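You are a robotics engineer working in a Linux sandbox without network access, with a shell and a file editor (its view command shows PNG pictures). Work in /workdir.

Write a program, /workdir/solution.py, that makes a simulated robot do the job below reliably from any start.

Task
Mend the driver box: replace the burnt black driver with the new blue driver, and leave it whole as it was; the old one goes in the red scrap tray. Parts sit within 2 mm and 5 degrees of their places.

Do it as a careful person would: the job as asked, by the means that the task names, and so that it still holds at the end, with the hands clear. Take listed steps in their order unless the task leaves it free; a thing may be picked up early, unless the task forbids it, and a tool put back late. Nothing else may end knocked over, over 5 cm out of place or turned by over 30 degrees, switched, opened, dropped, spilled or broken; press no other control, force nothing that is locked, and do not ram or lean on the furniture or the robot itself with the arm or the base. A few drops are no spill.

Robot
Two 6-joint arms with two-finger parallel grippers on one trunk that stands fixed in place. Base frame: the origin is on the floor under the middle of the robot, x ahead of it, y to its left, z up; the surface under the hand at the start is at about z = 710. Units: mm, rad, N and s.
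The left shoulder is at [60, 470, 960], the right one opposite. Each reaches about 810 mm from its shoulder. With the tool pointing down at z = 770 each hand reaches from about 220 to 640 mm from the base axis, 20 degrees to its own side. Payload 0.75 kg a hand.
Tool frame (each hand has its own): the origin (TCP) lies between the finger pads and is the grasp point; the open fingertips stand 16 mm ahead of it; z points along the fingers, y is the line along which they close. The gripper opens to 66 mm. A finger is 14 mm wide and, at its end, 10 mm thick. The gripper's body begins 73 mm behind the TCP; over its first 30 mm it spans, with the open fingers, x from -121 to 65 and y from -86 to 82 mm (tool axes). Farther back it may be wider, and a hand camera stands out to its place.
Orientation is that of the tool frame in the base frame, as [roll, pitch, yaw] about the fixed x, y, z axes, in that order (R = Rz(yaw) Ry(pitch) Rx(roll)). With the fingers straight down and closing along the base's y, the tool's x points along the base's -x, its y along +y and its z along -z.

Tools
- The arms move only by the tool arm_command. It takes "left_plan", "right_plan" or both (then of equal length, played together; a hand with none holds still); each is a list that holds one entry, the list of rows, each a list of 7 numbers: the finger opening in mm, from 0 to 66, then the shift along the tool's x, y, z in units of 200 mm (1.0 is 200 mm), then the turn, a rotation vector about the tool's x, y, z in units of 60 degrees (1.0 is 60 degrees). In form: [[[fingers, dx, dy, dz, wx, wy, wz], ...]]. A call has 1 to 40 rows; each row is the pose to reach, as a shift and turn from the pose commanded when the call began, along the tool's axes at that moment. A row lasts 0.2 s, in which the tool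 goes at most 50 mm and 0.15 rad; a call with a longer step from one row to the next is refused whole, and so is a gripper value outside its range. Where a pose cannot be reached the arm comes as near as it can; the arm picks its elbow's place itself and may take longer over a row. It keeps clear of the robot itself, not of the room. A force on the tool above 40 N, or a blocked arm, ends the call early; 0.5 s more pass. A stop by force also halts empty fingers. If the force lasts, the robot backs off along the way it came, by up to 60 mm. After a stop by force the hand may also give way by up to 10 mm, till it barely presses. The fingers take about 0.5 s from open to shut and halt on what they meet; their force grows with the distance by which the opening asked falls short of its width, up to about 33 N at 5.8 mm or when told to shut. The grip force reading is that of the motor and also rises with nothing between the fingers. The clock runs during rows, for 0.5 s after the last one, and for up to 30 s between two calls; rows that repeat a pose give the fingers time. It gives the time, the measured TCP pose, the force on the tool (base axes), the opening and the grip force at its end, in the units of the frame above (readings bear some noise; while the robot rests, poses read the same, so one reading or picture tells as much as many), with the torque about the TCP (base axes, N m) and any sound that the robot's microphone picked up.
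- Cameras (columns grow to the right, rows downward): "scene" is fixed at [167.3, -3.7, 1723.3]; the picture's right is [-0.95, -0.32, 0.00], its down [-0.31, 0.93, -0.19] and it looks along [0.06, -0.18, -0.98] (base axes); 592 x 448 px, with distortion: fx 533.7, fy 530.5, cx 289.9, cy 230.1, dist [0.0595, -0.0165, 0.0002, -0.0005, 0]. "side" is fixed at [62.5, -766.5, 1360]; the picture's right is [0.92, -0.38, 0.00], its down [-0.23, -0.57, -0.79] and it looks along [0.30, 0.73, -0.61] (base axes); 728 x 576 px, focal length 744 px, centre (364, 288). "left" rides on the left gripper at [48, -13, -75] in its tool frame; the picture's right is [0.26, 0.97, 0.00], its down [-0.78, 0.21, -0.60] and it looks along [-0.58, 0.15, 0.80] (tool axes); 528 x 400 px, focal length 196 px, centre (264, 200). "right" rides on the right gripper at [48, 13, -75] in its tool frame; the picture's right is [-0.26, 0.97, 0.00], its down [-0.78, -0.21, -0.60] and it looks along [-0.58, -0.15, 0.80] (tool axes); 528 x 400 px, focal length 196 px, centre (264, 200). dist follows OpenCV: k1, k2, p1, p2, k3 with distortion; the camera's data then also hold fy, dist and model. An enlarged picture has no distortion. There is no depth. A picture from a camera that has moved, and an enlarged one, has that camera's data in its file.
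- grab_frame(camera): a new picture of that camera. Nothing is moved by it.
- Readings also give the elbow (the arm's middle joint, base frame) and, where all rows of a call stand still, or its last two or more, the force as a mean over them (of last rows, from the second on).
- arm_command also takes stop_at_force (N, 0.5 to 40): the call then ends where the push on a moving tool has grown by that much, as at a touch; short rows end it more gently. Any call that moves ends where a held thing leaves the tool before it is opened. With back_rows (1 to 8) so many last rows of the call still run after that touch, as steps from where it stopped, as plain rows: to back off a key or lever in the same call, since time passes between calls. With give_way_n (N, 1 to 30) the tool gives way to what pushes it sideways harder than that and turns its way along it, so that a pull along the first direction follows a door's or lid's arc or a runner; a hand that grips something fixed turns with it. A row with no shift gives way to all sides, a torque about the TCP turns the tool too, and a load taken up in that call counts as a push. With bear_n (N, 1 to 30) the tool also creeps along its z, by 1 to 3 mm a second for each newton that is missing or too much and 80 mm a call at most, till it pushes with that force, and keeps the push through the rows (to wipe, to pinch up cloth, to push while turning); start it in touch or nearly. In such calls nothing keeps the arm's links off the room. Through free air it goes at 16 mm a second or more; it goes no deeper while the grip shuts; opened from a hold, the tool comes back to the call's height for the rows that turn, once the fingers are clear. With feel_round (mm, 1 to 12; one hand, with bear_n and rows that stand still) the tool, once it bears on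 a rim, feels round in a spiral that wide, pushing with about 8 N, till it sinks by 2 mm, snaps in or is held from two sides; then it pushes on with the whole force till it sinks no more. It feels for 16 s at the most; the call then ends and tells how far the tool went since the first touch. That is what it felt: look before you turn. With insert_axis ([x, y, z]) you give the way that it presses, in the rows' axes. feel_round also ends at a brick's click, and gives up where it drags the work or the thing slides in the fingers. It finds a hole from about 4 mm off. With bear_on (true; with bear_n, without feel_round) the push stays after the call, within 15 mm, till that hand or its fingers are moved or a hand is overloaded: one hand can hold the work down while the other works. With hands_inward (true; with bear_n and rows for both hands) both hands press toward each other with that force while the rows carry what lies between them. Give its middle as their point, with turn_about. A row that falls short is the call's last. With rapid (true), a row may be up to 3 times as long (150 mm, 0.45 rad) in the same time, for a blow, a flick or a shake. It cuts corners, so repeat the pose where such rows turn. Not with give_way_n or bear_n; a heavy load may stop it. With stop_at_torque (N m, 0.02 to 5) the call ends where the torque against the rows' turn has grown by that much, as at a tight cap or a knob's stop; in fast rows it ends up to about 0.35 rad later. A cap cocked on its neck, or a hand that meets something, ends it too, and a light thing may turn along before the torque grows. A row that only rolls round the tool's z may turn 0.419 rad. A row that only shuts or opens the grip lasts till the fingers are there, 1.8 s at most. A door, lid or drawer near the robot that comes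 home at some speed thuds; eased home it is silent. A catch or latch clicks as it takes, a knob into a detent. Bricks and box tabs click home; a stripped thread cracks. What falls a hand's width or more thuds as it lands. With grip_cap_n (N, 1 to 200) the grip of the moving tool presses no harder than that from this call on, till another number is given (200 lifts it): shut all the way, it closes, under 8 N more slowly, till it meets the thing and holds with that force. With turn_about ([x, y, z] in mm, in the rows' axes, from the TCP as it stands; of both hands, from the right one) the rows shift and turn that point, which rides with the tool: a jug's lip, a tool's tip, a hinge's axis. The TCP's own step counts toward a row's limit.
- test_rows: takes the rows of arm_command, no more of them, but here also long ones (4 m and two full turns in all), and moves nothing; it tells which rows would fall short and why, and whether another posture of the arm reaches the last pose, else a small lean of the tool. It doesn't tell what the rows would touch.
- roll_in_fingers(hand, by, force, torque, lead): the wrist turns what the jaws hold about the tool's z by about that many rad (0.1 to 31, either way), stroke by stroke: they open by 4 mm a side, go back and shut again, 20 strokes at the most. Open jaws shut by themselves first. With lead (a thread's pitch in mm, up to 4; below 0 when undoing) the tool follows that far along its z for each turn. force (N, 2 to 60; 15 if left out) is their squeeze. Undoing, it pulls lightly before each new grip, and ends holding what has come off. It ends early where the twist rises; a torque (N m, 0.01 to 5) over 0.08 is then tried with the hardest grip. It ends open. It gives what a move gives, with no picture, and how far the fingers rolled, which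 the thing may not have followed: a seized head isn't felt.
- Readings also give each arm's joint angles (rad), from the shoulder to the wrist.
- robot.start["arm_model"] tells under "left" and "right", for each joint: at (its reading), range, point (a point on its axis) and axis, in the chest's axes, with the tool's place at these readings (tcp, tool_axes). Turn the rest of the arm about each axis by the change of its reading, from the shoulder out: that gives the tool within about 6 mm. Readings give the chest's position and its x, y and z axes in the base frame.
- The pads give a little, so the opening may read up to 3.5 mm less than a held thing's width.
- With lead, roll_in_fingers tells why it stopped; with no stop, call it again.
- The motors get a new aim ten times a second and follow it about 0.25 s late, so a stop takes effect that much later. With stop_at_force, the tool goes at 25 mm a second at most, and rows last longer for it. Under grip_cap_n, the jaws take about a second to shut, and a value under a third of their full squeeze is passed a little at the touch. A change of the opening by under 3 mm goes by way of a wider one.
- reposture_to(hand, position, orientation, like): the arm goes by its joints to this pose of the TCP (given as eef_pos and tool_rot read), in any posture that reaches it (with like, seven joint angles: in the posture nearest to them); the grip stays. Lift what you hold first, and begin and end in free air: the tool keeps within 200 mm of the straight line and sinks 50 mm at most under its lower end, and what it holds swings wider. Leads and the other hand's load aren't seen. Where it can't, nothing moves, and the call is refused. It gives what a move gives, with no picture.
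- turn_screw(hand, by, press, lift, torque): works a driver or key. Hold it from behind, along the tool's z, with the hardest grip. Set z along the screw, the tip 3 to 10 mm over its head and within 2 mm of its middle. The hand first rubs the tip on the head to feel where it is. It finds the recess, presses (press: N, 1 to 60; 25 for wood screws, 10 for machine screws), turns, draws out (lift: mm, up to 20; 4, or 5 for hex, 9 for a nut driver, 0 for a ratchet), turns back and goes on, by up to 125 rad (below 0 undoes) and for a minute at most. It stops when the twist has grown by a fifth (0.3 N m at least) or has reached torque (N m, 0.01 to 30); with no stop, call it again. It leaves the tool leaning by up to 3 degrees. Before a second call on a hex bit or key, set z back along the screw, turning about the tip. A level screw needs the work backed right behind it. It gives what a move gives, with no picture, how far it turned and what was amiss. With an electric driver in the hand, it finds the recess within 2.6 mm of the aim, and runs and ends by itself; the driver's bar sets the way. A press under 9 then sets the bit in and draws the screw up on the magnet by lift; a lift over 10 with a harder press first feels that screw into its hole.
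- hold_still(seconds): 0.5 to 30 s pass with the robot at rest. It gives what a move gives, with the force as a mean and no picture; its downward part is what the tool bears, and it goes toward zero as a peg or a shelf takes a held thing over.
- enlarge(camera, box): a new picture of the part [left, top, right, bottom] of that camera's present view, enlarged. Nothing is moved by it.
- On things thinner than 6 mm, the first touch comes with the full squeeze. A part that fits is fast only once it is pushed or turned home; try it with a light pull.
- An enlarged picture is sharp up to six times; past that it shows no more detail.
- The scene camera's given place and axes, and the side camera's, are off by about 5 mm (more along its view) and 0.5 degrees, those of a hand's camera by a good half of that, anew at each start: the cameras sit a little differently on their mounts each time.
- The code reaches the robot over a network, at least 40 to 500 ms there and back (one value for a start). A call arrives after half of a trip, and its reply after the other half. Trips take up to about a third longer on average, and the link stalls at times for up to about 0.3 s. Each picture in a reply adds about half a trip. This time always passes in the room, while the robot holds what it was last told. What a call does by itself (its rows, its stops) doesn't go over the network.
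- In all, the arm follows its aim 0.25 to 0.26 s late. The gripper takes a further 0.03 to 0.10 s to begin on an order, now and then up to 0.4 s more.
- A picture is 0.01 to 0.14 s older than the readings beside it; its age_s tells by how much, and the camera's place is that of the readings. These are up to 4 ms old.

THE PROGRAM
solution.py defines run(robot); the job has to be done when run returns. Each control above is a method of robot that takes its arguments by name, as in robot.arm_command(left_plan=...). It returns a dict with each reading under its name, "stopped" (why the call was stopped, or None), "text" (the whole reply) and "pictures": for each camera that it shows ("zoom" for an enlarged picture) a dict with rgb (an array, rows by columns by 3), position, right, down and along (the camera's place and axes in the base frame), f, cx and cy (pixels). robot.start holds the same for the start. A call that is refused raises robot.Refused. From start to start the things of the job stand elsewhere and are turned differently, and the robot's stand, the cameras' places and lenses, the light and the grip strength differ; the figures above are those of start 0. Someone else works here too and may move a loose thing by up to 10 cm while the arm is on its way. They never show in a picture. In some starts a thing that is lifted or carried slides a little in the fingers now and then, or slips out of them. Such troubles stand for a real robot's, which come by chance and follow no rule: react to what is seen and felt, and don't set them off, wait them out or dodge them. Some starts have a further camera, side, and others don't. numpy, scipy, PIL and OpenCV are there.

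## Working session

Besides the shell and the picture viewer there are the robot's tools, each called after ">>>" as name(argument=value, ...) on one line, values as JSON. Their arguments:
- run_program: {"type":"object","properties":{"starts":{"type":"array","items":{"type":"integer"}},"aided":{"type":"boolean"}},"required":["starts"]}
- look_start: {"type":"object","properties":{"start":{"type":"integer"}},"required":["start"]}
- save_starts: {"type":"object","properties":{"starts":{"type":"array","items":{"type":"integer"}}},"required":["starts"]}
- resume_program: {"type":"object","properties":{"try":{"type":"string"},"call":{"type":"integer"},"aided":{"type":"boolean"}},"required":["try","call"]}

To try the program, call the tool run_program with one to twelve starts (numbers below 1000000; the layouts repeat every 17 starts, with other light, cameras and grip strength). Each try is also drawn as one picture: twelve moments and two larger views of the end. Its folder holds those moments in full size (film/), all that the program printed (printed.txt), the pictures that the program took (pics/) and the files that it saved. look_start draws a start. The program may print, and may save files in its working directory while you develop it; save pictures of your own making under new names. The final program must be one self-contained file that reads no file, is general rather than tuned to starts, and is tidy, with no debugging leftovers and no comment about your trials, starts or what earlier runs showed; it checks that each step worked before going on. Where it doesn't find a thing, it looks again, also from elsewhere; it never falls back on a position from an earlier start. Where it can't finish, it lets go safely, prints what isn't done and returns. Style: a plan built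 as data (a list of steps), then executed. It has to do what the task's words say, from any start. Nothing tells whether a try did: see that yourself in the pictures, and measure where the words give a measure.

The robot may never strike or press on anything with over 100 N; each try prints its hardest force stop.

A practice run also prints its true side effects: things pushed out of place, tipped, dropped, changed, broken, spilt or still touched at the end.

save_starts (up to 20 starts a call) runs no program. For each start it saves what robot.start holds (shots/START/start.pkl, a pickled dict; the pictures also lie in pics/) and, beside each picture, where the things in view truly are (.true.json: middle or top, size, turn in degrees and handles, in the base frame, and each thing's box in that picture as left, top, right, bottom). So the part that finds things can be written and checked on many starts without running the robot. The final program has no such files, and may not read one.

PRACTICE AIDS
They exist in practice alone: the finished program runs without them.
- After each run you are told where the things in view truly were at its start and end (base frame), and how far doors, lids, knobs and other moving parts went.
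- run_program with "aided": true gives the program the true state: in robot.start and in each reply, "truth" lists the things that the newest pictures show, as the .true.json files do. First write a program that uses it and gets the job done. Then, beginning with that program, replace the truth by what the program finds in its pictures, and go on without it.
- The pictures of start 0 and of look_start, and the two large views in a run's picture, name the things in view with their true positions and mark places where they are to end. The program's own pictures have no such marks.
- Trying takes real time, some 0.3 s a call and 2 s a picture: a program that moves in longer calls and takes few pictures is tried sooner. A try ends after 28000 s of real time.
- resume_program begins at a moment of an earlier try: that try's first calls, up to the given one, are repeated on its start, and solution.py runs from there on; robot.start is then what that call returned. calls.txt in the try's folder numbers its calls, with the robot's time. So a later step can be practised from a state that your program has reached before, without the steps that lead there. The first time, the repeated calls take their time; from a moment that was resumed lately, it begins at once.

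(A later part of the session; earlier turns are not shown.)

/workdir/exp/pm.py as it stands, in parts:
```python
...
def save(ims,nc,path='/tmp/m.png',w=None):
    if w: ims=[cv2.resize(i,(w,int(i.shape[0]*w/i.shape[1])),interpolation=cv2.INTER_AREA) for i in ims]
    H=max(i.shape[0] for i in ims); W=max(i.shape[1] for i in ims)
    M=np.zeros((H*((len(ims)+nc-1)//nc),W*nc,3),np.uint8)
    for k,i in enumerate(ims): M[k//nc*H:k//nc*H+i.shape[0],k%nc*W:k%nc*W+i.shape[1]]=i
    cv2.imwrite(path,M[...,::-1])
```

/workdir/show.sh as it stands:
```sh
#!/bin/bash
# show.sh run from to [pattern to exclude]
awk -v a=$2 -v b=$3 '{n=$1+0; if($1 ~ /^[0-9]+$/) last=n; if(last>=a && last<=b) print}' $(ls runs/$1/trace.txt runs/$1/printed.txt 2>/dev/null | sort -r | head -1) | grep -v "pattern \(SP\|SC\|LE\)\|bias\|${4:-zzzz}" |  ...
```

```bash
cd /workdir; cat src/f_bench.py src/g_planner.py
```

```text
# ---------------------------------------------------------------- what is known of the bench

Grasp = namedtuple("Grasp", "pose width opening cost firm")
HALF_TURN = flat_pose(0, 0, 0, np.pi)


def grasp_pose(pad, heading, tilt):
    """The fingers' pose that has the place 5 mm behind their tips at the point pad."""
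    return pose(pad, pointing_down(heading, tilt)) @ pose((0, 0, -11))


def squared(hold):
    """A part's pose in the fingers once their pads have turned it to lie flat against them."""
    normal = hold[:3, :3] @ np.round(hold[1, :3])
    return nudged(hold, np.r_[0, 0, 0, np.cross(normal, (0, 1, 0))], about=11 * UP)


def driver_grasps():
    """By the heat sink from above, at a pinch also askew, or by the board's edges from all round. Those squarely
    across the fins are firm enough to plug."""
    grasps = []
    for quarter, degrees in product(range(4), range(-180, 180, 5)):
        heading, tilt, lengthwise = quarter * np.pi / 2, np.radians(degrees), quarter % 2
        if abs(degrees) <= 60:
            T = grasp_pose((SINK_MIDDLE, 0, 14.5 + 5 * np.cos(tilt) + 5 * abs(np.sin(tilt))), heading, tilt)
            width, opening = (13.8, 28.0) if lengthwise else (12.9, 24.0)
            firm = not lengthwise and abs(degrees) <= 35
            grasps.append(Grasp(T, width, opening, (degrees / 35) ** 2 + 0.3 * lengthwise, firm))
            grasps += [Grasp(flat_pose(0, 0, 0, askew) @ T, width + 1, 28.0, grasps[-1].cost + 4, False)
                       for askew in (-0.3, 0.3) if degrees % 10 == 0]
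        if abs(degrees) >= 50 and degrees % 10 == 0:
            T = grasp_pose((0, 0, 9.5 + 1.5 * np.cos(tilt)), heading, tilt)
            grasps.append(Grasp(T, 18.0 + 6 * lengthwise, 36.0, 1.8, False))
    return grasps


def hood_grasps():
    """Across the hood, from any of its four long sides. Those in the middle of its top are firm enough to plug."""
    grasps = []
    for side, heading, along, degrees in product(range(4), (np.pi / 2, -np.pi / 2), (0, -60, 60), range(-60, 61, 5)):
        width, height = (35.0, 48.0) if side % 2 else (48.0, 35.0)
        for depth, play in (7.0 if side % 2 else 12.0, 18.0), (7.0, 8.0):
            T = inverse(HOOD_ROLLS[3 * side]) @ grasp_pose((0, along, height - depth), heading, np.radians(degrees))
            firm = not side and not along and abs(degrees) <= 25 and depth > 10
            clear = room_left([T], hand_points(width + play), [(pose(HOOD.middle), HOOD.corners[-1] - HOOD.middle)])
            if (firm or degrees % 15 == 0) and clear[0] >= 0:
                grasps.append(Grasp(T, width, width + play, (degrees / 35) ** 2 + abs(along) / 40 + 15 / play, firm))
    return grasps


class Part:
    """A thing that gets carried. It is plugged into the box, lies loose at a pose, is held, or is lost.

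    rests: the ways in which it can lie, stops: those in which it may be left to change the grip (upright first),
    leans: poses from which it falls upright. hover and touch: the heights over its home at which it clears all
    and at which it meets its seat, leeway: how far off it may be then.
    """

    def __init__(self, name, shape, colours, grasps, rests, stops, leans, hover, touch, leeway):
        self.name, self.shape, self.colours, self.grasps = name, shape, colours, grasps
        self.rests, self.stops, self.leans = rests, stops, leans
        self.hover, self.touch, self.leeway = hover, touch, leeway
        self.home = None
        self.plugged = self.doubted = self.confirmed = False
        self.pose = self.last_pose = None
        self.hand = self.grasp = self.hold = None

    @property
    def missing(self):
        return not self.plugged and not self.hand and (self.pose is None or self.doubted)


def solid(T, x0, x1, y0, y1, z0, z1):
    low, high = np.array([x0, y0, z0], float), np.array([x1, y1, z1], float)
    return T @ pose((low + high) / 2), (high - low) / 2


def over(shape, T, point):
    return bool(np.all(np.abs(apply(inverse(T), point)[:2]) < shape.corners[-1, :2]))


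class Bench:
    def __init__(self):
        self.box = self.scrap_tray = self.spares_tray = self.leaflet = None
        self.slots = ("unknown",) * 4
        self.table = np.zeros((0, 2))
        driver = driver_grasps(), DRIVER_RESTS, DRIVER_STOPS, DRIVER_LEANS, 40.0, 6.4, (1.3, 0.8, 0.05, 0.05, 0.05)
        hood = hood_grasps(), HOOD_RESTS, HOOD_STOPS, [], 45.0, 8.2, (1.3, 1.3, 0.025, 0.04, 0.015)
        self.hood = Part("hood", HOOD, (BUSY,), *hood)
        self.burnt = Part("burnt driver", BURNT_DRIVER, (DARK, YELLOW), *driver)
        self.spare = Part("new driver", NEW_DRIVER, (BLUE, RED, YELLOW), *driver)
        self.parts = (self.hood, self.burnt, self.spare)
        self.hood.home, self.hood.plugged = np.eye(4), True

    def turn_box_round(self):
        """Take in that the box stands the other way round than was thought."""
        self.box, self.hood.home = self.box @ HALF_TURN, HALF_TURN @ self.hood.home

    def pose_of(self, part):
        if part.hand:
            return part.hand.pose @ part.hold
        return self.box @ part.home if part.plugged and self.box is not None else part.pose

    def trays(self):
        trays = (SCRAP_TRAY, self.scrap_tray), (SPARES_TRAY, self.spares_tray)
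        return [(shape, T) for shape, T in trays if T is not None]

    def support(self, point):
        """The height of the surface under a point."""
        if over(CLOSED_BOX, self.box, point):
            return BOARD_Z
        return TABLE_Z + TRAY_FLOOR * any(over(shape, T, point) for shape, T in self.trays())

    def settled(self, part, T):
        """The pose in which a part rests on what is under it that is nearest to a given one."""
        rest = max(part.rests, key=lambda rest: rest[2, :3] @ T[2, :3])
        return on_level(T @ inverse(rest), self.support(apply(T, part.shape.middle))) @ rest

    def known_parts(self, without):
        return [(p, self.pose_of(p)) for p in self.parts if p is not without and self.pose_of(p) is not None]

    def held(self):
        return [(part.shape, self.pose_of(part)) for part in self.parts if part.hand]

    def bodies(self, without=None):
        """Shapes with their poses, for telling what hides what in a picture. The box comes first."""
        bodies = [(box_shape(self.slots), self.box)] + [(p.shape, T) for p, T in self.known_parts(without)]
        bodies += self.trays() + [(PLATFORM, np.eye(4)), (LEAFLET, self.leaflet)]
        return [(shape, T) for shape, T in bodies if T is not None]

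    def solids(self, without=None):
        """Blocks (pose, half sizes) that a hand has to keep clear of. The table comes first."""
        solids = [solid(np.eye(4), -500, 1500, -999, 999, 0, TABLE_Z), solid(np.eye(4), -500, 185, -999, 999, 0, 835)]
        if self.box is None:
            return solids
        solids += [solid(self.box, -56, 56, -101, 101, -42, 0), solid(self.box, -21, 44, -81, 81, 0, 11.5)]
        solids += [solid(self.box, -12, 12, y - 9, y + 9, 0, 28) for y, driver in zip(SLOTS, self.slots) if driver]
        for part, T in self.known_parts(without):
            if not part.hand:
                solids.append((T @ pose(part.shape.middle), np.ptp(part.shape.corners, axis=0) / 2 + 2))
        for shape, T in self.trays():
            solids += [solid(T, *np.add(block[:6], (-3, 3, -3, 3, -9, 0.5))) for block in shape.blocks]
        if self.leaflet is not None:
            solids.append(solid(self.leaflet @ pose(rotation=turn((0, LEAFLET_LEAN, 0))), -10, 200, -222, 222, 0, 310))
        return solids


# ---------------------------------------------------------------- choosing hands, grasps and ways

Carry = namedtuple("Carry", "hand grasp place final")
HOVER = 30.0
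REGRASP_COST = 4.0
TIGHTEST = -0.25


@lru_cache
def hand_points(opening):
    """Points all over the hand (x, y, z, the room each needs, the further room it likes to have)."""
    points = []
    for back, side in product((0, 4, 9, 15, 22, 30, 40, 50, 60), (-1, 1)):
        xs = np.linspace(-5 - 0.4 * back, 5 + 0.19 * back + max(0.0, 0.4 * (back - 35)), 3)
        points += [(x, side * (opening / 2 + y), 16 - back) for x in xs for y in (0.1 * back, 1.7 + 0.46 * back)]
    points += product((-38, 26), np.linspace(-84, 84, 7), (-72, -95))
    points += [(x, y, z) for x, z in ((42, -80), (56, -74), (63, -85)) for y in (-20, 0, 20)]
    points += [(x, y, z) for x, z in ((-70, -105), (-110, -90), (-121, -106), (-78, -135)) for y in (-22, 0, 22)]
    points += product((-35, 35), (-40, 40), (-135, -180, -225))
    points = np.array(points, np.float32)
    back = np.minimum(16 - points[:, 2:], 110)
    return np.hstack([points, 0.5 + 0.06 * back, 2.5 + 0.15 * back])


def part_points(part, T=np.eye(4), room=3.0):
    """The same for the outline of a part at a pose."""
    spans = [np.linspace(a, b, int((b - a) / 25) + 2) for a, b in zip(part.shape.corners[0], part.shape.corners[-1])]
    points = apply(T, list(product(*spans)))
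    return np.hstack([points, np.full((len(points), 2), (room, 12.0))])


def room_left(poses, points, solids):
    """For each pose: 1 if the points have all the room they like, 0 if just what they need, TIGHTEST if next to none."""
    poses, points = np.asarray(poses, np.float32), np.asarray(points, np.float32)
    extent = np.linalg.norm(points[:, :3], axis=1).max() + 25
    least = np.ones(len(poses), np.float32)
    for T, half in solids:
        local = inverse(T).astype(np.float32) @ poses
        near = np.flatnonzero(((np.abs(local[:, :3, 3]) - half).max(1) < extent) & (least >= TIGHTEST))
        for batch in np.array_split(near, len(near) // 2000 + 1):
            gaps = np.abs(local[batch, :3, :3] @ points[:, :3].T + local[batch, :3, 3:]) - np.float32(half)[:, None]
            least[batch] = np.minimum(least[batch], ((gaps.max(1) - points[:, 3]) / points[:, 4]).min(1, initial=1))
    return least


def own_platform(hand):
    """The robot keeps a hand off its platform by that hand's readings."""
    return solid(pose(hand.bias[:3]), -500, 185, -999, 999, 0, 835)


def efforts(hand, poses, points, solids):
    """How hard each pose of the fingers is to take up from above; infinite if it can't be."""
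    cost = np.full(len(poses), np.inf)
    able = np.flatnonzero(poses[:, 2, 2] < -0.45)
    if len(able):
        reads = hand.as_read(poses[able])
        strain = np.maximum(hand.chain.strain(reads), hand.chain.strain(raised(reads, HOVER)))
        able, strain = able[strain <= 1], strain[strain <= 1]
        room = room_left(poses[able], points, solids + [own_platform(hand)])
        cramp = np.where(room < TIGHTEST, np.inf, 2 * (1 - room) ** 2 + 30 * np.maximum(-room, 0))
        cost[able] = 2 * strain ** 2 + cramp + 1 + poses[able, 2, 2]
    return cost + 2.5 * sum(apart(poses, T) < 25 for T in hand.misgivings)


def pressing_efforts(hand, place, grasps):
    """An arm that is nearly stretched gives way too much to press a part home well."""
    spans = hand.chain.span(hand.as_read(place @ np.array([grasp.pose for grasp in grasps])))
    return 0.4 * np.maximum(np.linalg.norm(spans, axis=-1) + 40 - hand.chain.upper_arm - hand.chain.forearm, 0)


def grasp_efforts(hand, places, grasps, solids):
    """The efforts of holding a part at each place (rows) with each grasp (columns)."""
    costs = np.empty((len(places), len(grasps)))
    for opening in {grasp.opening for grasp in grasps}:
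        columns = [k for k, grasp in enumerate(grasps) if grasp.opening == opening]
        poses = np.array(places)[:, None] @ np.array([grasps[k].pose for k in columns])
        costs[:, columns] = efforts(hand, poses.reshape(-1, 4, 4), hand_points(opening), solids).reshape(len(places), -1)
    return costs


def free_places(bench, part, rests, most):
    """Poses for a part on free spots of the table near the box."""
    spots = bench.table[np.argsort(np.linalg.norm(bench.table - bench.box[:2, 3], axis=1))]
    poses = np.array([[flat_pose(x, y, TABLE_Z, yaw) for yaw in np.radians(range(0, 360, 30))] for x, y in spots])
    if not len(poses):
        return []
    room = room_left(poses.reshape(-1, 4, 4), part_points(part, room=15.0), bench.solids(part)[1:])
    free = room.reshape(len(spots), -1) >= 0
    if part is bench.hood:
        for end in -55, 55:
            ends = (poses @ (0, end, 0, 1))[..., None, :2]
            free &= np.linalg.norm(ends - spots, axis=-1).min(-1) < 25
    free[np.cumsum(free.any(1)) > most] = False
    return [T @ rest for T in poses[free] for rest in rests]


def plan_carry(bench, hands, part, goals, goal_costs=0.0, plug=False):
    """The first carry of the cheapest way to bring a part to one of the goals, with stops to change the grip."""
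    solids, start = bench.solids(part), bench.pose_of(part)
    grasps = part.grasps + ([part.grasp._replace(pose=inverse(part.hold))] if part.hand else [])
    own, weak = np.array([g.cost for g in grasps]), np.where([g.firm for g in grasps], 0, np.inf)

    def table(places):
        return np.array([grasp_efforts(hand, places, grasps, solids) for hand in hands])

    if part.hand:
        take = np.full((len(hands), len(grasps)), np.inf)
        take[hands.index(part.hand), -1] = 0
    else:
        take = table([start])[:, 0] + own + (weak if part.plugged else 0)
    finish = table(goals) + np.reshape(goal_costs, (-1, 1))
    if plug:
        finish += weak + own + [[pressing_efforts(hand, goal, grasps) for goal in goals] for hand in hands]
    places, onward = list(goals), finish
    if (take + finish.min(1)).min() > REGRASP_COST + 1 and np.isfinite(take).any():
        rests, leans = (part.stops[:1], []) if start[2, 2] > 0.7 else (part.stops, part.leans)
        stops = free_places(bench, part, rests + leans, 24)
        if stops:
            at_stops = table(stops) + np.array([[length((T - bench.box)[:2, 3]) / 400] for T in stops])
            kind = np.arange(len(stops)) % len(rests + leans)
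            leaning = kind >= len(rests)
            places += stops
            for _ in range(3):
                from_stop = (at_stops + own + onward.min(1)[:, None]).min((0, 2))
                from_stop = from_stop[np.arange(len(stops)) - kind * leaning] + 0.3 * leaning
                onward = np.concatenate([finish, at_stops + from_stop[:, None] + REGRASP_COST], 1)
    turning = np.array([length(turn_vector(inverse(start) @ place)) for place in places])
    total = take[:, None] + onward + 0.25 * turning[:, None]
    if not np.isfinite(total.min()):
        part.doubted = True
        raise Trouble(f"no hand can carry the {part.name} from where it is")
    h, p, g = np.unravel_index(total.argmin(), total.shape)
    return Carry(hands[h], grasps[g], places[p], p < len(goals))


def plan_lookout(bench, hands, point, distance, facing=None):
    """A hand and a pose from which its camera has a point in the free part of its picture."""
    angles = list(product(np.radians(range(-180, 180, 15)), np.radians(range(-20, 50, 10))))
    costs, choices = [], []
    for hand in hands:
        eye = apply(inverse(hand.fingers), hand.camera.eye)
        seen = eye + distance * (0.9 * hand.camera.axes[2] - 0.42 * hand.camera.axes[1])
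        poses = np.array([pose(point, pointing_down(*pair)) @ pose(-seen) for pair in angles])
        askew = 0 if facing is None else 3 * (1 - np.cos(np.array(angles)[:, 0] - facing))
        turning = 0.1 * np.abs(hand.chain.joints(hand.as_read(poses)) - hand.joints).max(1)
        costs += list(efforts(hand, poses, hand_points(OPEN), bench.solids()) + askew + turning + 3 * (1 + poses[:, 2, 2]))
        choices += [(hand, T) for T in poses]
    if not np.isfinite(min(costs)):
        raise Trouble("no hand can get a view of the place")
    return choices[int(np.argmin(costs))]


def loaded_points(opening, load):
    points = hand_points(round(opening))
    return np.vstack([points, part_points(load, load.hold)]) if load else points


def plan_sidestep(bench, load, above):
    """A pose beside a given one, from which a hand's camera sees past its load what is below that one."""
    hand = load.hand
    poses = np.array([above @ pose((0, hand.camera.eye[1] + aside, 0)) for aside in (-75, 75, -45, 45, 0)])
    costs = efforts(hand, poses, loaded_points(hand.width, load), bench.solids(load)) + (0, 0, 3, 3, 9)
    return poses[costs.argmin()] if np.isfinite(costs.min()) else above


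def plan_way(bench, hand, goal, load=None, opening=None):
    """Poses that lead the fingers up from where they are, over all things and down to a goal."""
    points = loaded_points(max(hand.width, opening or 0), load)
    solids, ends, ways = bench.solids(load) + [own_platform(hand)], (hand.pose, goal), []
    for level, pull_in in product((BOARD_Z + 55, BOARD_Z + 110, BOARD_Z + 190), (0, 70, 150)):
        tops = [raised(T, max(0.0, level - apply(T, points[:, :3])[:, 2].min())) for T in ends]
        knots = [hand.chain.joints(hand.as_read(T)) for T in tops]
        if pull_in:
            inward = [hand.chain.shoulder[:2] - T[:2, 3] for T in tops]
            near = [shifted(T, (*(pull_in * way / length(way)), 0)) for T, way in zip(tops, inward)]
            knots[1:1] = [hand.chain.joints(hand.as_read(T)) for T in near]
        way = [ends[0], tops[0]]
        for a, b in zip(knots, knots[1:]):
            count = int(np.ceil(np.abs((b - a) * (4.5, 4.5, 3.5, 2, 2, 1.1)).max() / 0.26)) + 1
            way += [hand.as_seen(hand.chain.forward(q)[0]) for q in np.linspace(a, b, count + 1)[1:-1]]
        way += [tops[1], goal]
        dense = np.array([T for A, B in zip(way, way[1:]) for T in between(A, B, 12.0, 0.1)])
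        room = room_left(dense[np.minimum(*(apart(dense, T) for T in ends)) > 20], points, solids).min(initial=1)
        ways.append((min(room, 0.4), -len(ways), way[1:]))
        if room >= 0.4:
            break
    room, _, way = max(ways, key=lambda entry: entry[:2])
    if room < TIGHTEST - 0.05:
        raise Trouble(f"the {hand.side} hand has no free way")
    return way
```

```bash
cd /workdir; cat src/h_looking.py
```

```text
# ---------------------------------------------------------------- finding the things

ALL_ROUND = np.radians(np.arange(-180, 180, 6))
WHOLE_BENCH = (460, 0), (290, 430)
LOOSE, CLOSE, LEVEL = (12, 12, 12, 0.06, 0.06, 0.06), (5, 5, 2, 0.012, 0.012, 0.03), (12, 12, 2, 0.01, 0.01, 0.08)


class FixedCamera:
    def __init__(self, robot, name):
        self.robot, self.name = robot, name
        self.view = View(robot.start["pictures"][name])

    def look(self, points=None):
        if points is not None:
            return View(enlarged(self.robot, self.name, self.view, points))
        view = View(self.robot.grab_frame(camera=self.name)["pictures"][self.name])
        view.earlier = self.view.rgb
        return view


def around(point, radius):
    return point + radius * np.vstack([np.eye(3), -np.eye(3)])


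def level_by(hand, seen, true):
    """Set a hand's height and lean right by a thing whose own are known. Gives the thing's pose."""
    change = true @ inverse(seen)
    slide = (hand.pose - change @ hand.pose)[:3, 3] * (1, 1, 0)
    hand.correct(shifted(change, slide))
    return shifted(true, slide)


def likeliest(rated, count):
    """The best few of some pairs (rating, thing), without their ratings."""
    return [thing for _, thing in sorted(rated, key=lambda entry: -entry[0])[:count]]


def merit(fit):
    """The edge points that agree with the picture, less those that don't."""
    return fit.count * (2 - 1 / max(fit.share, 0.1))


def fit_slotted(shape, T, views, reaches, leeway, others=(), pivot=None):
    """fit_shape for the hood, whose slots are easily taken for their neighbours: it is also tried by its outline
    alone, and then slid along slot by slot."""

    def fit(start, rounds, fitted=shape):
        return fit_shape(fitted, start, views, rounds, leeway, others, T, pivot)

    def slid(slots):
        """The best fit slid along the hood: its worth, less the more the farther it leaves the first pose."""
        there = fit_shape(shape, best.pose @ pose((0, 10 * slots, 0)), views, (1.5,), [1e-5] * 6, others)
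        return merit(there) - 1.5 * ((inverse(T) @ there.pose)[1, 3] / leeway[1]) ** 2 - abs(slots), slots, there

    best = max(fit(T, reaches), fit(fit(T, reaches[:-1], OUTLINES[shape]).pose, reaches[-2:]), key=merit)
    for _ in range(3):
        _, slots, there = max(map(slid, range(-3, 4)), key=lambda entry: entry[0])
        if not slots or merit(there) < 50:
            break
        best = fit(there.pose, reaches[-3:])
    return best


def fit_box(bench, view, T, reaches, leeway, pivot=None):
    closed = bench.hood.plugged
    others = bench.bodies(bench.hood if closed else None)[1:]
    fitting, shape = (fit_slotted, CLOSED_BOX) if closed else (fit_shape, box_shape(bench.slots))
    return fitting(shape, T, [view], reaches, leeway, others, pivot=pivot)


def find_box(bench, view, middle, reach, pivot=None):
    """Search a region for the box; None if it isn't there. Once its inside has been seen, it is taken to have
    turned little. A hand's view comes with the pivot about which that hand may lean otherwise than it reads."""
    either_way = "unknown" in bench.slots
    yaws = ALL_ROUND if either_way else yaw_of(bench.box) + ALL_ROUND[np.abs(ALL_ROUND) < 1.2]
    roughs = [T for _, T in find_pattern(BOX_PATTERN, view, BOARD_Z, middle, reach, yaws, bench.held(), 3, 6.0)]
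    roughs += [] if bench.box is None else [bench.box]
    roughs += [T @ HALF_TURN for T in roughs if either_way]
    leeway, last = (LEVEL, ()) if pivot is None else (LOOSE, (1,))
    best = max((fit_box(bench, view, T, (16, 12, 8, 5, 3, 2) + last, leeway, pivot) for T in roughs), key=merit)
    if best.share < 0.6 or best.count < 30:
        return None
    if bench.box is not None and best.pose[:3, 0] @ bench.box[:3, 0] < 0:
        bench.turn_box_round()
    return best


def see_box(bench, hand, view, reaches=(8, 5, 3, 2, 1, 0.6)):
    """Find the box from a hand, and set right whichever of the two is off. Gives the view as corrected.

    A hand that holds the hood sees too little of the box to search for it.
    """
    fingers, blinkered = hand.pose, bench.hood.hand is hand
    fit = fit_box(bench, view, bench.box, reaches, CLOSE if blinkered else LOOSE, fingers[:3, 3])
    if blinkered:
        fit = fit if fit.share > 0.4 and fit.count > 15 else None
    elif fit.share < 0.7 or fit.count < 60:
        fit = find_box(bench, hand.look(), bench.box[:2, 3], (140, 140), fingers[:3, 3])
    if fit is None:
        raise Trouble("the box is not where it was")
    change = bench.box @ inverse(fit.pose)
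    off = twist_between(fingers, change @ fingers)
    shift, yaw = (15, 0.07) if hand.bias.any() else (45, 0.18)
    if length(off[:2]) < shift and abs(off[5]) < yaw:
        hand.correct(change)
    else:
        bench.box = level_by(hand, fit.pose, on_level(fit.pose, BOARD_Z))
    return view.carried(hand.pose @ inverse(fingers))


def find_flat(bench, wanted, views, middle, reach, yaws=ALL_ROUND[:30]):
    """Where on the table a pattern is, by the view that shows it best; None if it is nowhere in the region."""
    found = [find_pattern(wanted, view, TABLE_Z, middle, reach, yaws, bench.bodies())[0] for view in views]
    score, T = max(found, key=lambda entry: entry[0])
    return T if score > 0.35 else None


def bare_table(bench, view):
    """Spots near the box at which the view shows the plain table, which is what most of its surroundings show."""
    steps = np.arange(-350, 351, 35.0)
    spots = np.array([bench.box[:2, 3] + step for step in product(steps, steps)])
    spots = spots[spots[:, 0] > 215]
    angles = np.radians(range(0, 360, 45))
    ring_points = np.vstack([(0, 0), 30 * np.stack([np.cos(angles), np.sin(angles)], 1)])
    pixels = view.project(np.dstack([spots[:, None] + ring_points, np.full((len(spots), 9), TABLE_Z)]))[0]
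    colours = np.log(view.sample(pixels, 1.0) + 10)
    shown = view.inside(pixels).all(1)
    near = shown & (np.linalg.norm(spots - bench.box[:2, 3], axis=1) < 230)
    bright = colours[near].reshape(-1, 3)
    excess = colours - np.median(bright[bright.mean(1) > np.median(bright.mean(1))], axis=0)
    light = excess.mean(-1)
    alike = (light > -0.5) & (np.abs(excess - light[..., None]).max(-1) < 0.075)
    return spots[shown & alike.all(1)]


def driver_spots(bench, part, view):
    """Points at which a view may show a loose driver, on the table or on the box, with how sure each is."""
    return [(sure, point) for z in (TABLE_Z, BOARD_Z)
            for sure, point in small_spots(view, part.colours[0], z + 14, bench.bodies(part))
            if abs(bench.support(point) - z) < 10 and 150 < point[0] < 760 and abs(point[1]) < 520]


def rate_fits(bench, part, view, point, guesses, leeway, slides):
    """Fits of a driver that begin at the likeliest guesses, each with its quality (up to 2)."""
    others = bench.bodies(part)
    likeness = Likeness(view, point, 22, part.colours, others)
    rated = likeliest((likeness.rate(part.shape, T, slide) for T in guesses for slide in slides), 4 + len(guesses) // 100)
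    fits = [fit_shape(part.shape, T, [view], (3, 2, 1.2, 0.8, 0.5), leeway, others) for T in rated]
    return [(likeness.rate(part.shape, fit.pose)[0] + fit.share, fit) for fit in fits]


def fit_driver(bench, part, view, point, guesses, leeway, slides=(None,)):
    quality, best = max(rate_fits(bench, part, view, point, guesses, leeway, slides), key=lambda entry: entry[0])
    return best.pose if quality > 1.1 and best.count > 15 else None


def driver_at(bench, part, view, point):
    """The pose of a driver that lies flat or leans on something at a point of a close view; None if there is none."""
    z = bench.support(point)
    flat = [flat_pose(*point[:2], z, yaw) @ rest for yaw in np.radians(range(0, 360, 15)) for rest in part.rests]
    found = fit_driver(bench, part, view, point, flat, (6, 6, 2, 0.015, 0.015, 0.2), [UP])
    if found is None:
        raised_point = view.on_plane(view.project(point)[0], (z + 17) * UP, UP)
        leaning = [pose(raised_point, R) @ pose(-part.shape.middle) for R in Rotation.random(900, 0).as_matrix()]
        found = fit_driver(bench, part, view, point, leaning, (6, 6, 5, 0.2, 0.2, 0.2), [UP])
    return found


def find_driver(bench, part, camera, near, reach):
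    """Look closely where a driver was last seen, then at each likely spot within reach of there."""

    def nearest_spots(view, point, within, count):
        return likeliest(((sure - length(spot - point) / reach, spot) for sure, spot in driver_spots(bench, part, view)
                          if length((spot - point)[:2]) < within), count)

    if part.pose is not None:
        view = camera.look(around(near, 42))
        slides = None, UP, near - view.eye
        found = fit_driver(bench, part, view, near, [part.pose], (6, 6, 5, 0.04, 0.04, 0.12), slides)
        if found is not None:
            return found
    for point in nearest_spots(camera.look(), near, reach, 5):
        view = camera.look(around(point, 42))
        for spot in nearest_spots(view, point, 30, 2):
            found = driver_at(bench, part, view, spot)
            if found is not None:
                return found


def hood_at(bench, view, rough, rolls, reach):
    """Fits of the hood, in whichever of some ways it has rolled, to what a view shows within reach of a level pose."""
    steps = np.arange(-reach, reach + 1, 2)
    others, shifts = bench.bodies(bench.hood), np.array(list(product(steps, steps, [0])))

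    def best_shift(T):
        contrast = edge_contrast(HOOD, T, view, shifts, 2.0, others)
        return contrast.max(), shifted(T, shifts[contrast.argmax()])

    rated = [max((best_shift(rough @ flat_pose(0, 0, 0, yaw) @ roll) for yaw in np.linspace(-0.16, 0.16, 9)),
                 key=lambda entry: entry[0]) for roll in rolls]
    return [fit_slotted(HOOD, T, [view], (8, 5, 3, 2, 1), (12, 12, 12, 0.15, 0.15, 0.1), others)
            for T in likeliest(rated, 5)]


def find_hood(bench, hood, camera, near, reach):
    """The pose of the loose hood; of its two likenesses the one nearer to the last."""
    view, others, last = camera.look(), bench.bodies(hood), hood.last_pose

    def close_view(point):
        return view if isinstance(camera, Hand) else camera.look(around(point, 135))

    best = fit_slotted(HOOD, last, [close_view(near)], (12, 8, 5, 3, 2, 1), LOOSE, others)
    if best.share < 0.7 or best.count < 50:
        outlines = find_pattern(HOOD_PATTERN, view, TABLE_Z, near[:2], (reach, reach), ALL_ROUND[:30], others, 4)
        below = flat_pose(*near[:2], bench.support(near), np.arctan2(-last[0, 1], last[1, 1]))
        guesses = [(below, [inverse(below) @ last], 50)] + [(T, HOOD_ROLLS, 18) for score, T in outlines if score > 0.2]
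        guesses += [(T, HOOD_ROLLS, 24) for T in (below, bench.box) if length(near[:2] - T[:2, 3]) < reach]
        for rough, rolls, within in guesses:
            fits = hood_at(bench, close_view(rough[:3, 3] + 40 * UP), rough, rolls, within)
            best = max([best] + [fit for fit in fits if fit.share > 0.68 and fit.count > 80], key=merit)
            if best.share > 0.8 and merit(best) > 150:
                break
    if best.share < (0.6 if hood.pose is not None else 0.68) or best.count < 40:
        return None
    return best.pose if np.diag(best.pose.T @ last)[:2] @ (0.3, 1) > 0 else best.pose @ HALF_TURN


def find_loose(bench, part, camera, reach):
    """Look for a loose part within reach of where it last was, and note its pose. Tells whether it is there."""
    near = apply(part.last_pose, part.shape.middle)
    seen = (find_hood if part is bench.hood else find_driver)(bench, part, camera, near, reach)
    if seen is None:
        return False
    if not isinstance(camera, Hand):
        sunk = max(bench.support(corner) - corner[2] for corner in apply(seen, part.shape.corners))
        sight = camera.view.eye - seen[:3, 3]
        seen = shifted(seen, np.clip(sunk, 0, 30) * sight / sight[2])
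    resting_pose = bench.settled(part, seen)
    height = 10 if over(CLOSED_BOX, bench.box, seen[:3, 3]) else 22
    if resting_pose[2, :3] @ seen[2, :3] > np.cos(0.11) and abs(resting_pose[2, 3] - seen[2, 3]) < height:
        seen = level_by(camera, seen, resting_pose) if isinstance(camera, Hand) else resting_pose
    part.pose = part.last_pose = seen
    part.doubted = False
    return True


def see_hold(bench, part, view):
    """Measure how a part sits in the fingers, between which it may have slid and swung. Tells whether it could."""
    fingers = part.hand.pose
    T, others = fingers @ part.hold, bench.bodies(part)
    if part is bench.hood:
        leeway = (3, 3, 4, 0.05, 0.05, 0.03)
        fits = [fit_slotted(HOOD, T, [view], (4, 2, 1, 0.6), leeway, others)]
        if fits[0].share < 0.75:
            fits += [fit_slotted(HOOD, fingers @ pose((0, 0, sunk), turn((0, swung, 0))) @ part.hold, [view],
                                 (8, 5, 3, 2, 1, 0.6), leeway, others) for sunk in (0, 6) for swung in (-0.15, 0, 0.15)]
        best = max(fits, key=merit)
        seen = best.pose if best.share > 0.55 and best.count > 60 else None
    else:
        point, leeway = apply(T, part.shape.middle), (2, 2, 2, 0.05, 0.05, 0.05)
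        seen = fit_driver(bench, part, view, point, [T], leeway)
        if seen is None:
            slips = product((-4, -2, 0, 2, 4), (-3, 0, 3, 6, 9), np.radians(range(-36, 37, 9)))
            guesses = [fingers @ pose((x, 0, z + 11), turn((0, swung, 0))) @ pose((0, 0, -11)) @ part.hold
                       for x, z, swung in slips]
            seen = fit_driver(bench, part, view, point, guesses, leeway)
    if seen is not None:
        part.hold = inverse(fingers) @ seen
    return seen is not None


def see_slots(bench, hand):
    """Tell which way round the open box stands, by its yellow marks, and which driver is the burnt one."""
    view = see_box(bench, hand, hand.look())
    full = box_shape(("good",) * 4)
    likeness = Likeness(view, bench.box[:3, 3], 80, (YELLOW,))
    if likeness.rate(full, bench.box @ HALF_TURN)[0] > likeness.rate(full, bench.box)[0]:
        bench.turn_box_round()
        view = see_box(bench, hand, view)
    seats = [pose((0, y, SEAT_Z)) for y in SLOTS]
    blue = [Likeness(view, apply(bench.box @ seat, NEW_DRIVER.middle), 16, (BLUE,)).rate(NEW_DRIVER, bench.box @ seat)[0]
            for seat in seats]
    least, *others = np.argsort(blue)
    if blue[least] > 0.4 * blue[others[0]] or blue[others[0]] < 0.2:
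        raise Trouble("it is not clear which driver is the burnt one")
    bench.slots = tuple(None if k == least else "good" for k in range(4))
    bench.burnt.home = bench.spare.home = seats[least]
    bench.burnt.plugged = True
```

```bash
cd /workdir; ./show.sh 029_start144 92 101 | cut -c1-170 | head -50; ls runs/029_start144/pics | grep -v json | sed -n 28,42p; cat exp/rp.py | head -70
```

```text
   92 205.1 move r 1 (526 -272 784 y-91 t170) miss [1.7 1.9 2.8 | -0.0 -0.7 -0.1] w 47.5 Fz -3.8
   93 205.1 hood fit 0.84 542 [0.4 0.9 0.2 | 0.7 -0.1 0.5]
   93 205.1 hold True [-0.4 -0.9 0.2 | -0.8 0.1 0.4]
   93 205.1 carry hood right grasp (0 2 34 y90 t171) firm True to (450 -54 752 y-180 t0) True
   94 210.5 move r 13 (362 -57 831 y-90 t171) miss [1.7 0.5 0.0 | -0.0 -1.0 0.4] w 47.5 Fz 0.2
   95 210.5 box fit 0.26 55 [-8.0 -4.6 -1.0 | -0.3 0.3 -0.9]
trouble: the box is not where it was
   96 217.1 move r 23 (300 -340 1020 y-130 t155) miss [-3.1 -0.3 8.5 | 1.5 -0.9 -0.3] w 47.5 Fz -0.2
   97 217.1 pattern BOX_PATTERN [('0.41..]
   97 217.1 box fit 0.92 224 [1.5 -0.4 4.1 | -0.1 -0.5 -0.0]
   97 217.1 box fit 0.13 33 [0.7 0.2 0.8 | -0.0 0.0 0.0]
   97 217.1 box fit 0.18 46 [-2.3 -3.0 0.4 | -0.1 -0.1 2.8]
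   97 217.1 box fit 0.92 224 [-0.7 0.0 4.1 | -0.1 -0.5 -0.0]
   97 217.1 table spots 162
   98 224.3 move l 23 (346 -30 918 y165 t150) miss [-3.2 -4.6 -9.8 | 0.5 -0.8 -0.3] w 66.0 Fz 0.2
   99 224.3 box fit 0.77 127 [0.4 0.0 -0.2 | 0.1 -0.5 0.0]
   99 224.3 carry hood right grasp (0 2 34 y90 t171) firm True to (449 -54 752 y-180 t0) True
  100 233.7 move l 24 (300 340 1020 y130 t155) miss [-1.0 -0.7 6.6 | -1.5 -1.1 -0.4] w 66.0 Fz 1.8
  101 239.9 move r 24 (362 -57 831 y-90 t171) miss [-3.5 -2.5 -17.5 | -1.9 0.4 0.7] w 47.5 Fz 0.9
079_zoom.png
081_zoom.png
084_zoom.png
092_zoom.png
094_zoom.png
096_zoom.png
099_zoom.png
105_zoom.png
107_right.png
109_right.png
115_zoom.png
118_right.png
120_scene.png
122_left.png
126_right.png
# replay: exec this, set HOOK[...] then replay('runs/x')
import glob,sys
for f in sorted(glob.glob('/workdir/src/[a-z]_*.py'))+['/workdir/exp/spy.py']: exec(open(f).read())
_s=open('/workdir/exp/pm.py').read(); exec(_s[_s.index('def draw'):])
class End(BaseException): pass
class Replay:
    class Refused(Exception): pass
    def __init__(s,d,stop): s.L=pickle.load(open(d+'/log.pkl','rb')); s.start=s.L[0][2]; s.i=0; s.stop=stop
    def __getattr__(s,k):
        def g(**kw):
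            s.i+=1
            if s.i>=min(len(s.L),s.stop+1): raise End('end')
            n,a,o=s.L[s.i]
            if n!=k or a.get('camera')!=kw.get('camera') or set(a)!=set(kw): raise End('diverged at %d: %s vs %s'%(s.i,n,k))
            if isinstance(o,str): raise s.Refused(o)
            return o
        return g
def replay(d,stop=10**6):
    HOOK['replay']=True
    global INJECT,STEPS
    R=Replay(d,stop); INJECT,STEPS=R.L[0][1] or (({'hood':('edge',-8)},(0,1)) if '/019' in d else (INJECT,STEPS))
    try: run(R)
    except End as e: print(e)
```

```bash
cd /workdir; cat exp/spy.py | head -100; sed -n '/def draw/,$p' exp/pm.py; ./show.sh 029_start144 99 112 | cut -c1-170; cp runs/029_start144/pics/118_right.png /tmp/a.png; python -c "
from PIL import Image
a=Image.open('runs/029_start144/pics/118_right.png'); b=Image.open('runs/029_start144/pics/126_right.png')
m=Image.new('RGB',(1056,400)); m.paste(a,(0,0)); m.paste(b,(528,0)); m.save('/tmp/m.png')"
```

```text
# ---- dev instrumentation
import pickle,time
np.set_printoptions(precision=2,suppress=True,linewidth=200)
LOG=[]; HOOK={}; TRACE=[]
import builtins
def print(*a,**k):
    s=' '.join(map(str,a)); TRACE.append(s)
    if HOOK.get('replay') or not HOOK.get('live') or s[:4] in('trou','not ','call'): builtins.print(*a,**k)
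class Spy:
    def __init__(s,r): s.r=r; s.start=r.start; s.Refused=r.Refused; s.n=0; s.t=0; s.inject=None; s.fake=False; s.truth=r.start.get('truth'); LOG.append(('start',(INJECT,STEPS),dict(r.start)))
    def __getattr__(s,k):
        f=getattr(s.r,k)
        def g(**kw):
            s.n+=1
            if k=='arm_command' and s.inject is not None:
                rows=list(kw.values())[0][0]; i=int(s.inject*(len(rows)-4)); print('   INJECT at row',i,'of',len(rows)); s.inject=None
                for r in rows[i:i+3]: r[0]=66.0
                rows[i+3:]=[[0.0]+rows[i+2][1:]]*3; s.fake=True
            try: o=f(**kw)
            except s.Refused as e: LOG.append((k,kw,str(e))); raise
            if s.fake: o=dict(o,stopped='lost it (injected)'); s.fake=False
            LOG.append((k,kw,dict(o))); s.t=o.get('time_s',s.t)
            if 'truth' in o: s.truth=o['truth']
            h=[l for l in o['text'].splitlines() if l.startswith('heard')]
            if h or o['stopped']: print('   [%d] %s %s'%(s.n,h,o['stopped']))
            return o
        return g
def tw(t): return '[%.1f %.1f %.1f | %.1f %.1f %.1f]'%(*t[:3],*np.degrees(t[3:]))
def ps(T): return 'None' if T is None else '(%.0f %.0f %.0f y%.0f t%.0f)'%(*T[:3,3],np.degrees(yaw_of(T)),np.degrees(np.arccos(np.clip(T[2,2],-1,1))))
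def instrument(robot):
    G=globals()
    def say(*a): print('  %3d %5.1f'%(robot.n,robot.t),*a)
    def wrap(name,after,owner=None):
        f=getattr(owner,name) if owner else G[name]
        def g(*a,**k):
            o=f(*a,**k); after(o,*a,**k)
            if name in HOOK: HOOK[name](robot.n,o,*a,**k)
            return o
        setattr(owner,name,g) if owner else G.__setitem__(name,g)
    def tr(n): return [(t['centre'],t['yaw']+90,t['tilt']) for t in (robot.truth or []) if t['name']==n and 'centre' in t and not(n=='blue driver' and t['centre'][2]>760 and t['centre'][2]<770)]
    wrap('fit_box',lambda o,b,v,T,*a,**k: say('box fit %.2f %d'%(o.share,o.count),tw(twist_between(T,o.pose))))
    wrap('fit_shape',lambda o,sh,T,v,r,*a,**k: r==(3,2,1,.6) and sh is NEW_DRIVER and say('seated fit %.2f %d'%(o.share,o.count),tw(twist_between(T,o.pose))))
    wrap('push',lambda o,h,G,f: say('push',f,'miss',tw(twist_between(G,h.pose)),'w %.1f Fz %.1f'%(h.width,h.upthrust)),Hand)
    wrap('fit_slotted',lambda o,sh,T,v,r,l,*a,**k: sh is HOOD and l[3]<.1 and say('hood fit %.2f %d'%(o.share,o.count),tw(twist_between(T,o.pose))))
    wrap('find_pattern',lambda o,w,*a,**k: say('pattern',[n for n in G if G[n] is w][0],[('%.2f'%s,ps(T)) for s,T in o]))
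    wrap('rate_fits',lambda o,*a,**k: say('driver fits',['%.2f+%.2f n%d %s'%(q-f.share,f.share,f.count,ps(f.pose)) for q,f in o]))
    wrap('find_loose',lambda o,b,p,c,r: say('loose',p.name,getattr(c,'side',None) or c.name,o,ps(p.pose),tr({'h':'white slotted hood','b':'burnt black driver','n':'blue driver'}[p.name[0]])))
    wrap('see_hold',lambda o,b,p,v: say('hold',o,tw(twist_between(np.eye(4),p.grasp.pose@p.hold))))
    wrap('plan_carry',lambda c,b,h,p,*a: say('carry',p.name,c.hand.side,'grasp',ps(c.grasp.pose),'firm',c.grasp.firm,'to',ps(c.place),c.final))
    wrap('offset',lambda o,j,p: say('offset',tw(o)),Job)
    wrap('find_fingers',lambda o,h: say('fingers',h.side,h.fingers[:3,3]),Hand)
    wrap('correct',lambda o,h,c: say('bias',h.side,tw(h.bias)),Hand)
    wrap('move',lambda o,h,*P,**k: say('move',h.side[0],len(P),ps(P[-1]),'miss',tw(twist_between(P[-1],h.pose)),'w %.1f Fz %.1f'%(h.width,h.upthrust)),Hand)
    wrap('see_slots',lambda o,b,h: say('slots',b.slots))
    wrap('bare_table',lambda o,b,v: say('table spots',len(o)))
    wrap('hood_at',lambda o,b,v,T,r,w: say('hood_at',ps(T),['%.2f n%d %s'%(f.share,f.count,ps(f.pose)) for f in o]))
    rng=np.random.default_rng(int(abs(sum(robot.start['left_eef_pos']))*1000)); count={}; go=Job.go
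    def go2(j,hand,goal,opening=None):
        p=j.load(hand)
        if p and p.name in INJECT:
            key=(p.name,STEP[0]); count[key]=count.get(key,0)+1
            if count[key]==1 and INJECT[p.name][0]=='edge':
                way=plan_way(j.bench,hand,goal,p,opening); dense=[T for A,B in zip([hand.pose]+way,way) for T in between(A,B,3,.05)]
                inn=[np.all(np.abs(apply(inverse(j.bench.box)@T@p.hold,p.shape.middle)[:2])<np.add((55,100),INJECT[p.name][1])) for T in dense]
                k=[i for i in range(len(inn)-1) if inn[i]!=inn[i+1]]
                if k:
                    print('   INJECT at edge'); hand.move(*dense[:k[0]:8],dense[k[0]]); hand.send([hand.aim]*3,OPEN); hand.send([hand.aim]*3,SHUT); j.load(hand)
            elif count[key]==1 and not HOOK.get('replay'): robot.inject=rng.uniform(*INJECT[p.name])
        return go(j,hand,goal,opening)
    Job.go=go2
    def mark(f,w):
        def g(j): STEP[0]=w; return f(j)
        return g
    PLAN[:]=[(w,mark(f,w)) for k,(w,f) in enumerate(PLAN) if k in STEPS]
STEP=[None]; INJECT={}; STEPS=range(7)
_run=run
def run(robot):
    HOOK['live']=1; robot=Spy(robot); instrument(robot); t0=time.time()
    try: _run(robot)
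    finally:
        print('calls',robot.n,'pics',sum(k in('enlarge','grab_frame') for k,_,_ in LOG),'robot time',robot.t,'real %.0f cpu %.0f'%(time.time()-t0,time.process_time()))
        if not HOOK.get('replay'): pickle.dump(LOG,open('log.pkl','wb')); open('trace.txt','w').write('\n'.join(TRACE)+'\n')
def draw(view,bodies,which=0,scale=2,reach=1.0,gamma=.65):
    im=cv2.resize((255*(np.clip(view.rgb,0,255)/255)**gamma).astype(np.uint8),None,fx=scale,fy=scale,interpolation=cv2.INTER_CUBIC)
    for k,(shape,T) in enumerate(bodies):
        if which is not None and k!=which: continue
        e=visible_edges(shape,T,view,[b for j,b in enumerate(bodies) if j!=k])
        if not len(e.index): continue
        m=match_edges(shape,T,e,reach); err,dep=edge_errors(apply(T,shape.points[m.index]),m)
        good=set(m.index[np.abs(err)<np.maximum(.9,.25*view.focal[0]/dep)])
        for i,u in zip(e.index,view.project(apply(T,shape.points[e.index]))[0]):
            cv2.circle(im,tuple(np.round((u*scale-.5)*8).astype(int)),9,(0,255,255) if i in good else (255,0,255),-1,cv2.LINE_AA,3)
    return im
def save(ims,nc,path='/tmp/m.png',w=None):
    if w: ims=[cv2.resize(i,(w,int(i.shape[0]*w/i.shape[1])),interpolation=cv2.INTER_AREA) for i in ims]
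    H=max(i.shape[0] for i in ims); W=max(i.shape[1] for i in ims)
    M=np.zeros((H*((len(ims)+nc-1)//nc),W*nc,3),np.uint8)
    for k,i in enumerate(ims): M[k//nc*H:k//nc*H+i.shape[0],k%nc*W:k%nc*W+i.shape[1]]=i
    cv2.imwrite(path,M[...,::-1])
   99 224.3 box fit 0.77 127 [0.4 0.0 -0.2 | 0.1 -0.5 0.0]
   99 224.3 carry hood right grasp (0 2 34 y90 t171) firm True to (449 -54 752 y-180 t0) True
  100 233.7 move l 24 (300 340 1020 y130 t155) miss [-1.0 -0.7 6.6 | -1.5 -1.1 -0.4] w 66.0 Fz 1.8
  101 239.9 move r 24 (362 -57 831 y-90 t171) miss [-3.5 -2.5 -17.5 | -1.9 0.4 0.7] w 47.5 Fz 0.9
  102 239.9 box fit 0.68 217 [4.9 -4.7 1.9 | 0.4 -0.8 -0.7]
  103 243.7 move r 8 (449 -57 831 y-90 t171) miss [1.0 1.2 2.2 | 0.1 -0.1 -0.3] w 47.5 Fz 1.0
  104 243.7 hood fit 0.95 502 [-0.2 -0.3 0.3 | -0.2 0.0 -0.1]
  104 243.7 hold True [-0.2 -0.6 0.4 | -0.5 0.1 0.3]
  104 243.7 box fit 1.00 32 [1.3 -0.0 -0.0 | -0.0 -0.0 -0.4]
  104 243.7 offset [-0.2 0.2 47.4 | -0.1 -0.1 0.0]
  105 246.9 move r 1 (449 -57 803 y-90 t171) miss [0.6 0.6 1.1 | -0.1 -0.2 0.1] w 47.5 Fz 0.7
  106 246.9 hood fit 0.98 517 [-0.1 -0.1 0.1 | -0.1 0.0 -0.1]
  106 246.9 hold True [-0.2 -0.5 0.5 | -0.4 0.1 0.3]
  106 246.9 box fit 0.97 28 [-0.5 0.0 0.0 | 0.0 0.0 0.3]
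  106 246.9 offset [0.6 0.1 18.6 | -0.2 -0.3 -0.2]
  107 250.1 move r 1 (449 -57 792 y-90 t170) miss [-0.2 -0.2 0.0 | 0.3 0.1 -0.1] w 47.5 Fz 1.2
  108 250.1 hood fit 0.98 484 [0.1 -0.0 0.0 | -0.0 -0.1 -0.0]
  108 250.1 hold True [-0.2 -0.5 0.5 | -0.4 0.2 0.2]
  108 250.1 box fit 0.93 28 [0.3 -0.0 -0.0 | -0.0 -0.0 -0.1]
  108 250.1 offset [-0.5 -0.9 6.3 | 0.2 -0.1 -0.0]
   [109] ['heard: snap'] None
  109 255.0 push -8 miss [0.4 0.2 -0.4 | 0.2 0.0 0.2] w 47.5 Fz 14.6
  110 257.7 push -0.5 miss [0.0 0.0 0.0 | 0.0 0.0 0.0] w 47.5 Fz 6.2
  112 262.0 move r 1 (449 -57 830 y-90 t170) miss [-0.8 -0.3 -0.4 | 0.1 -0.1 0.2] w 66.0 Fz -1.8
```

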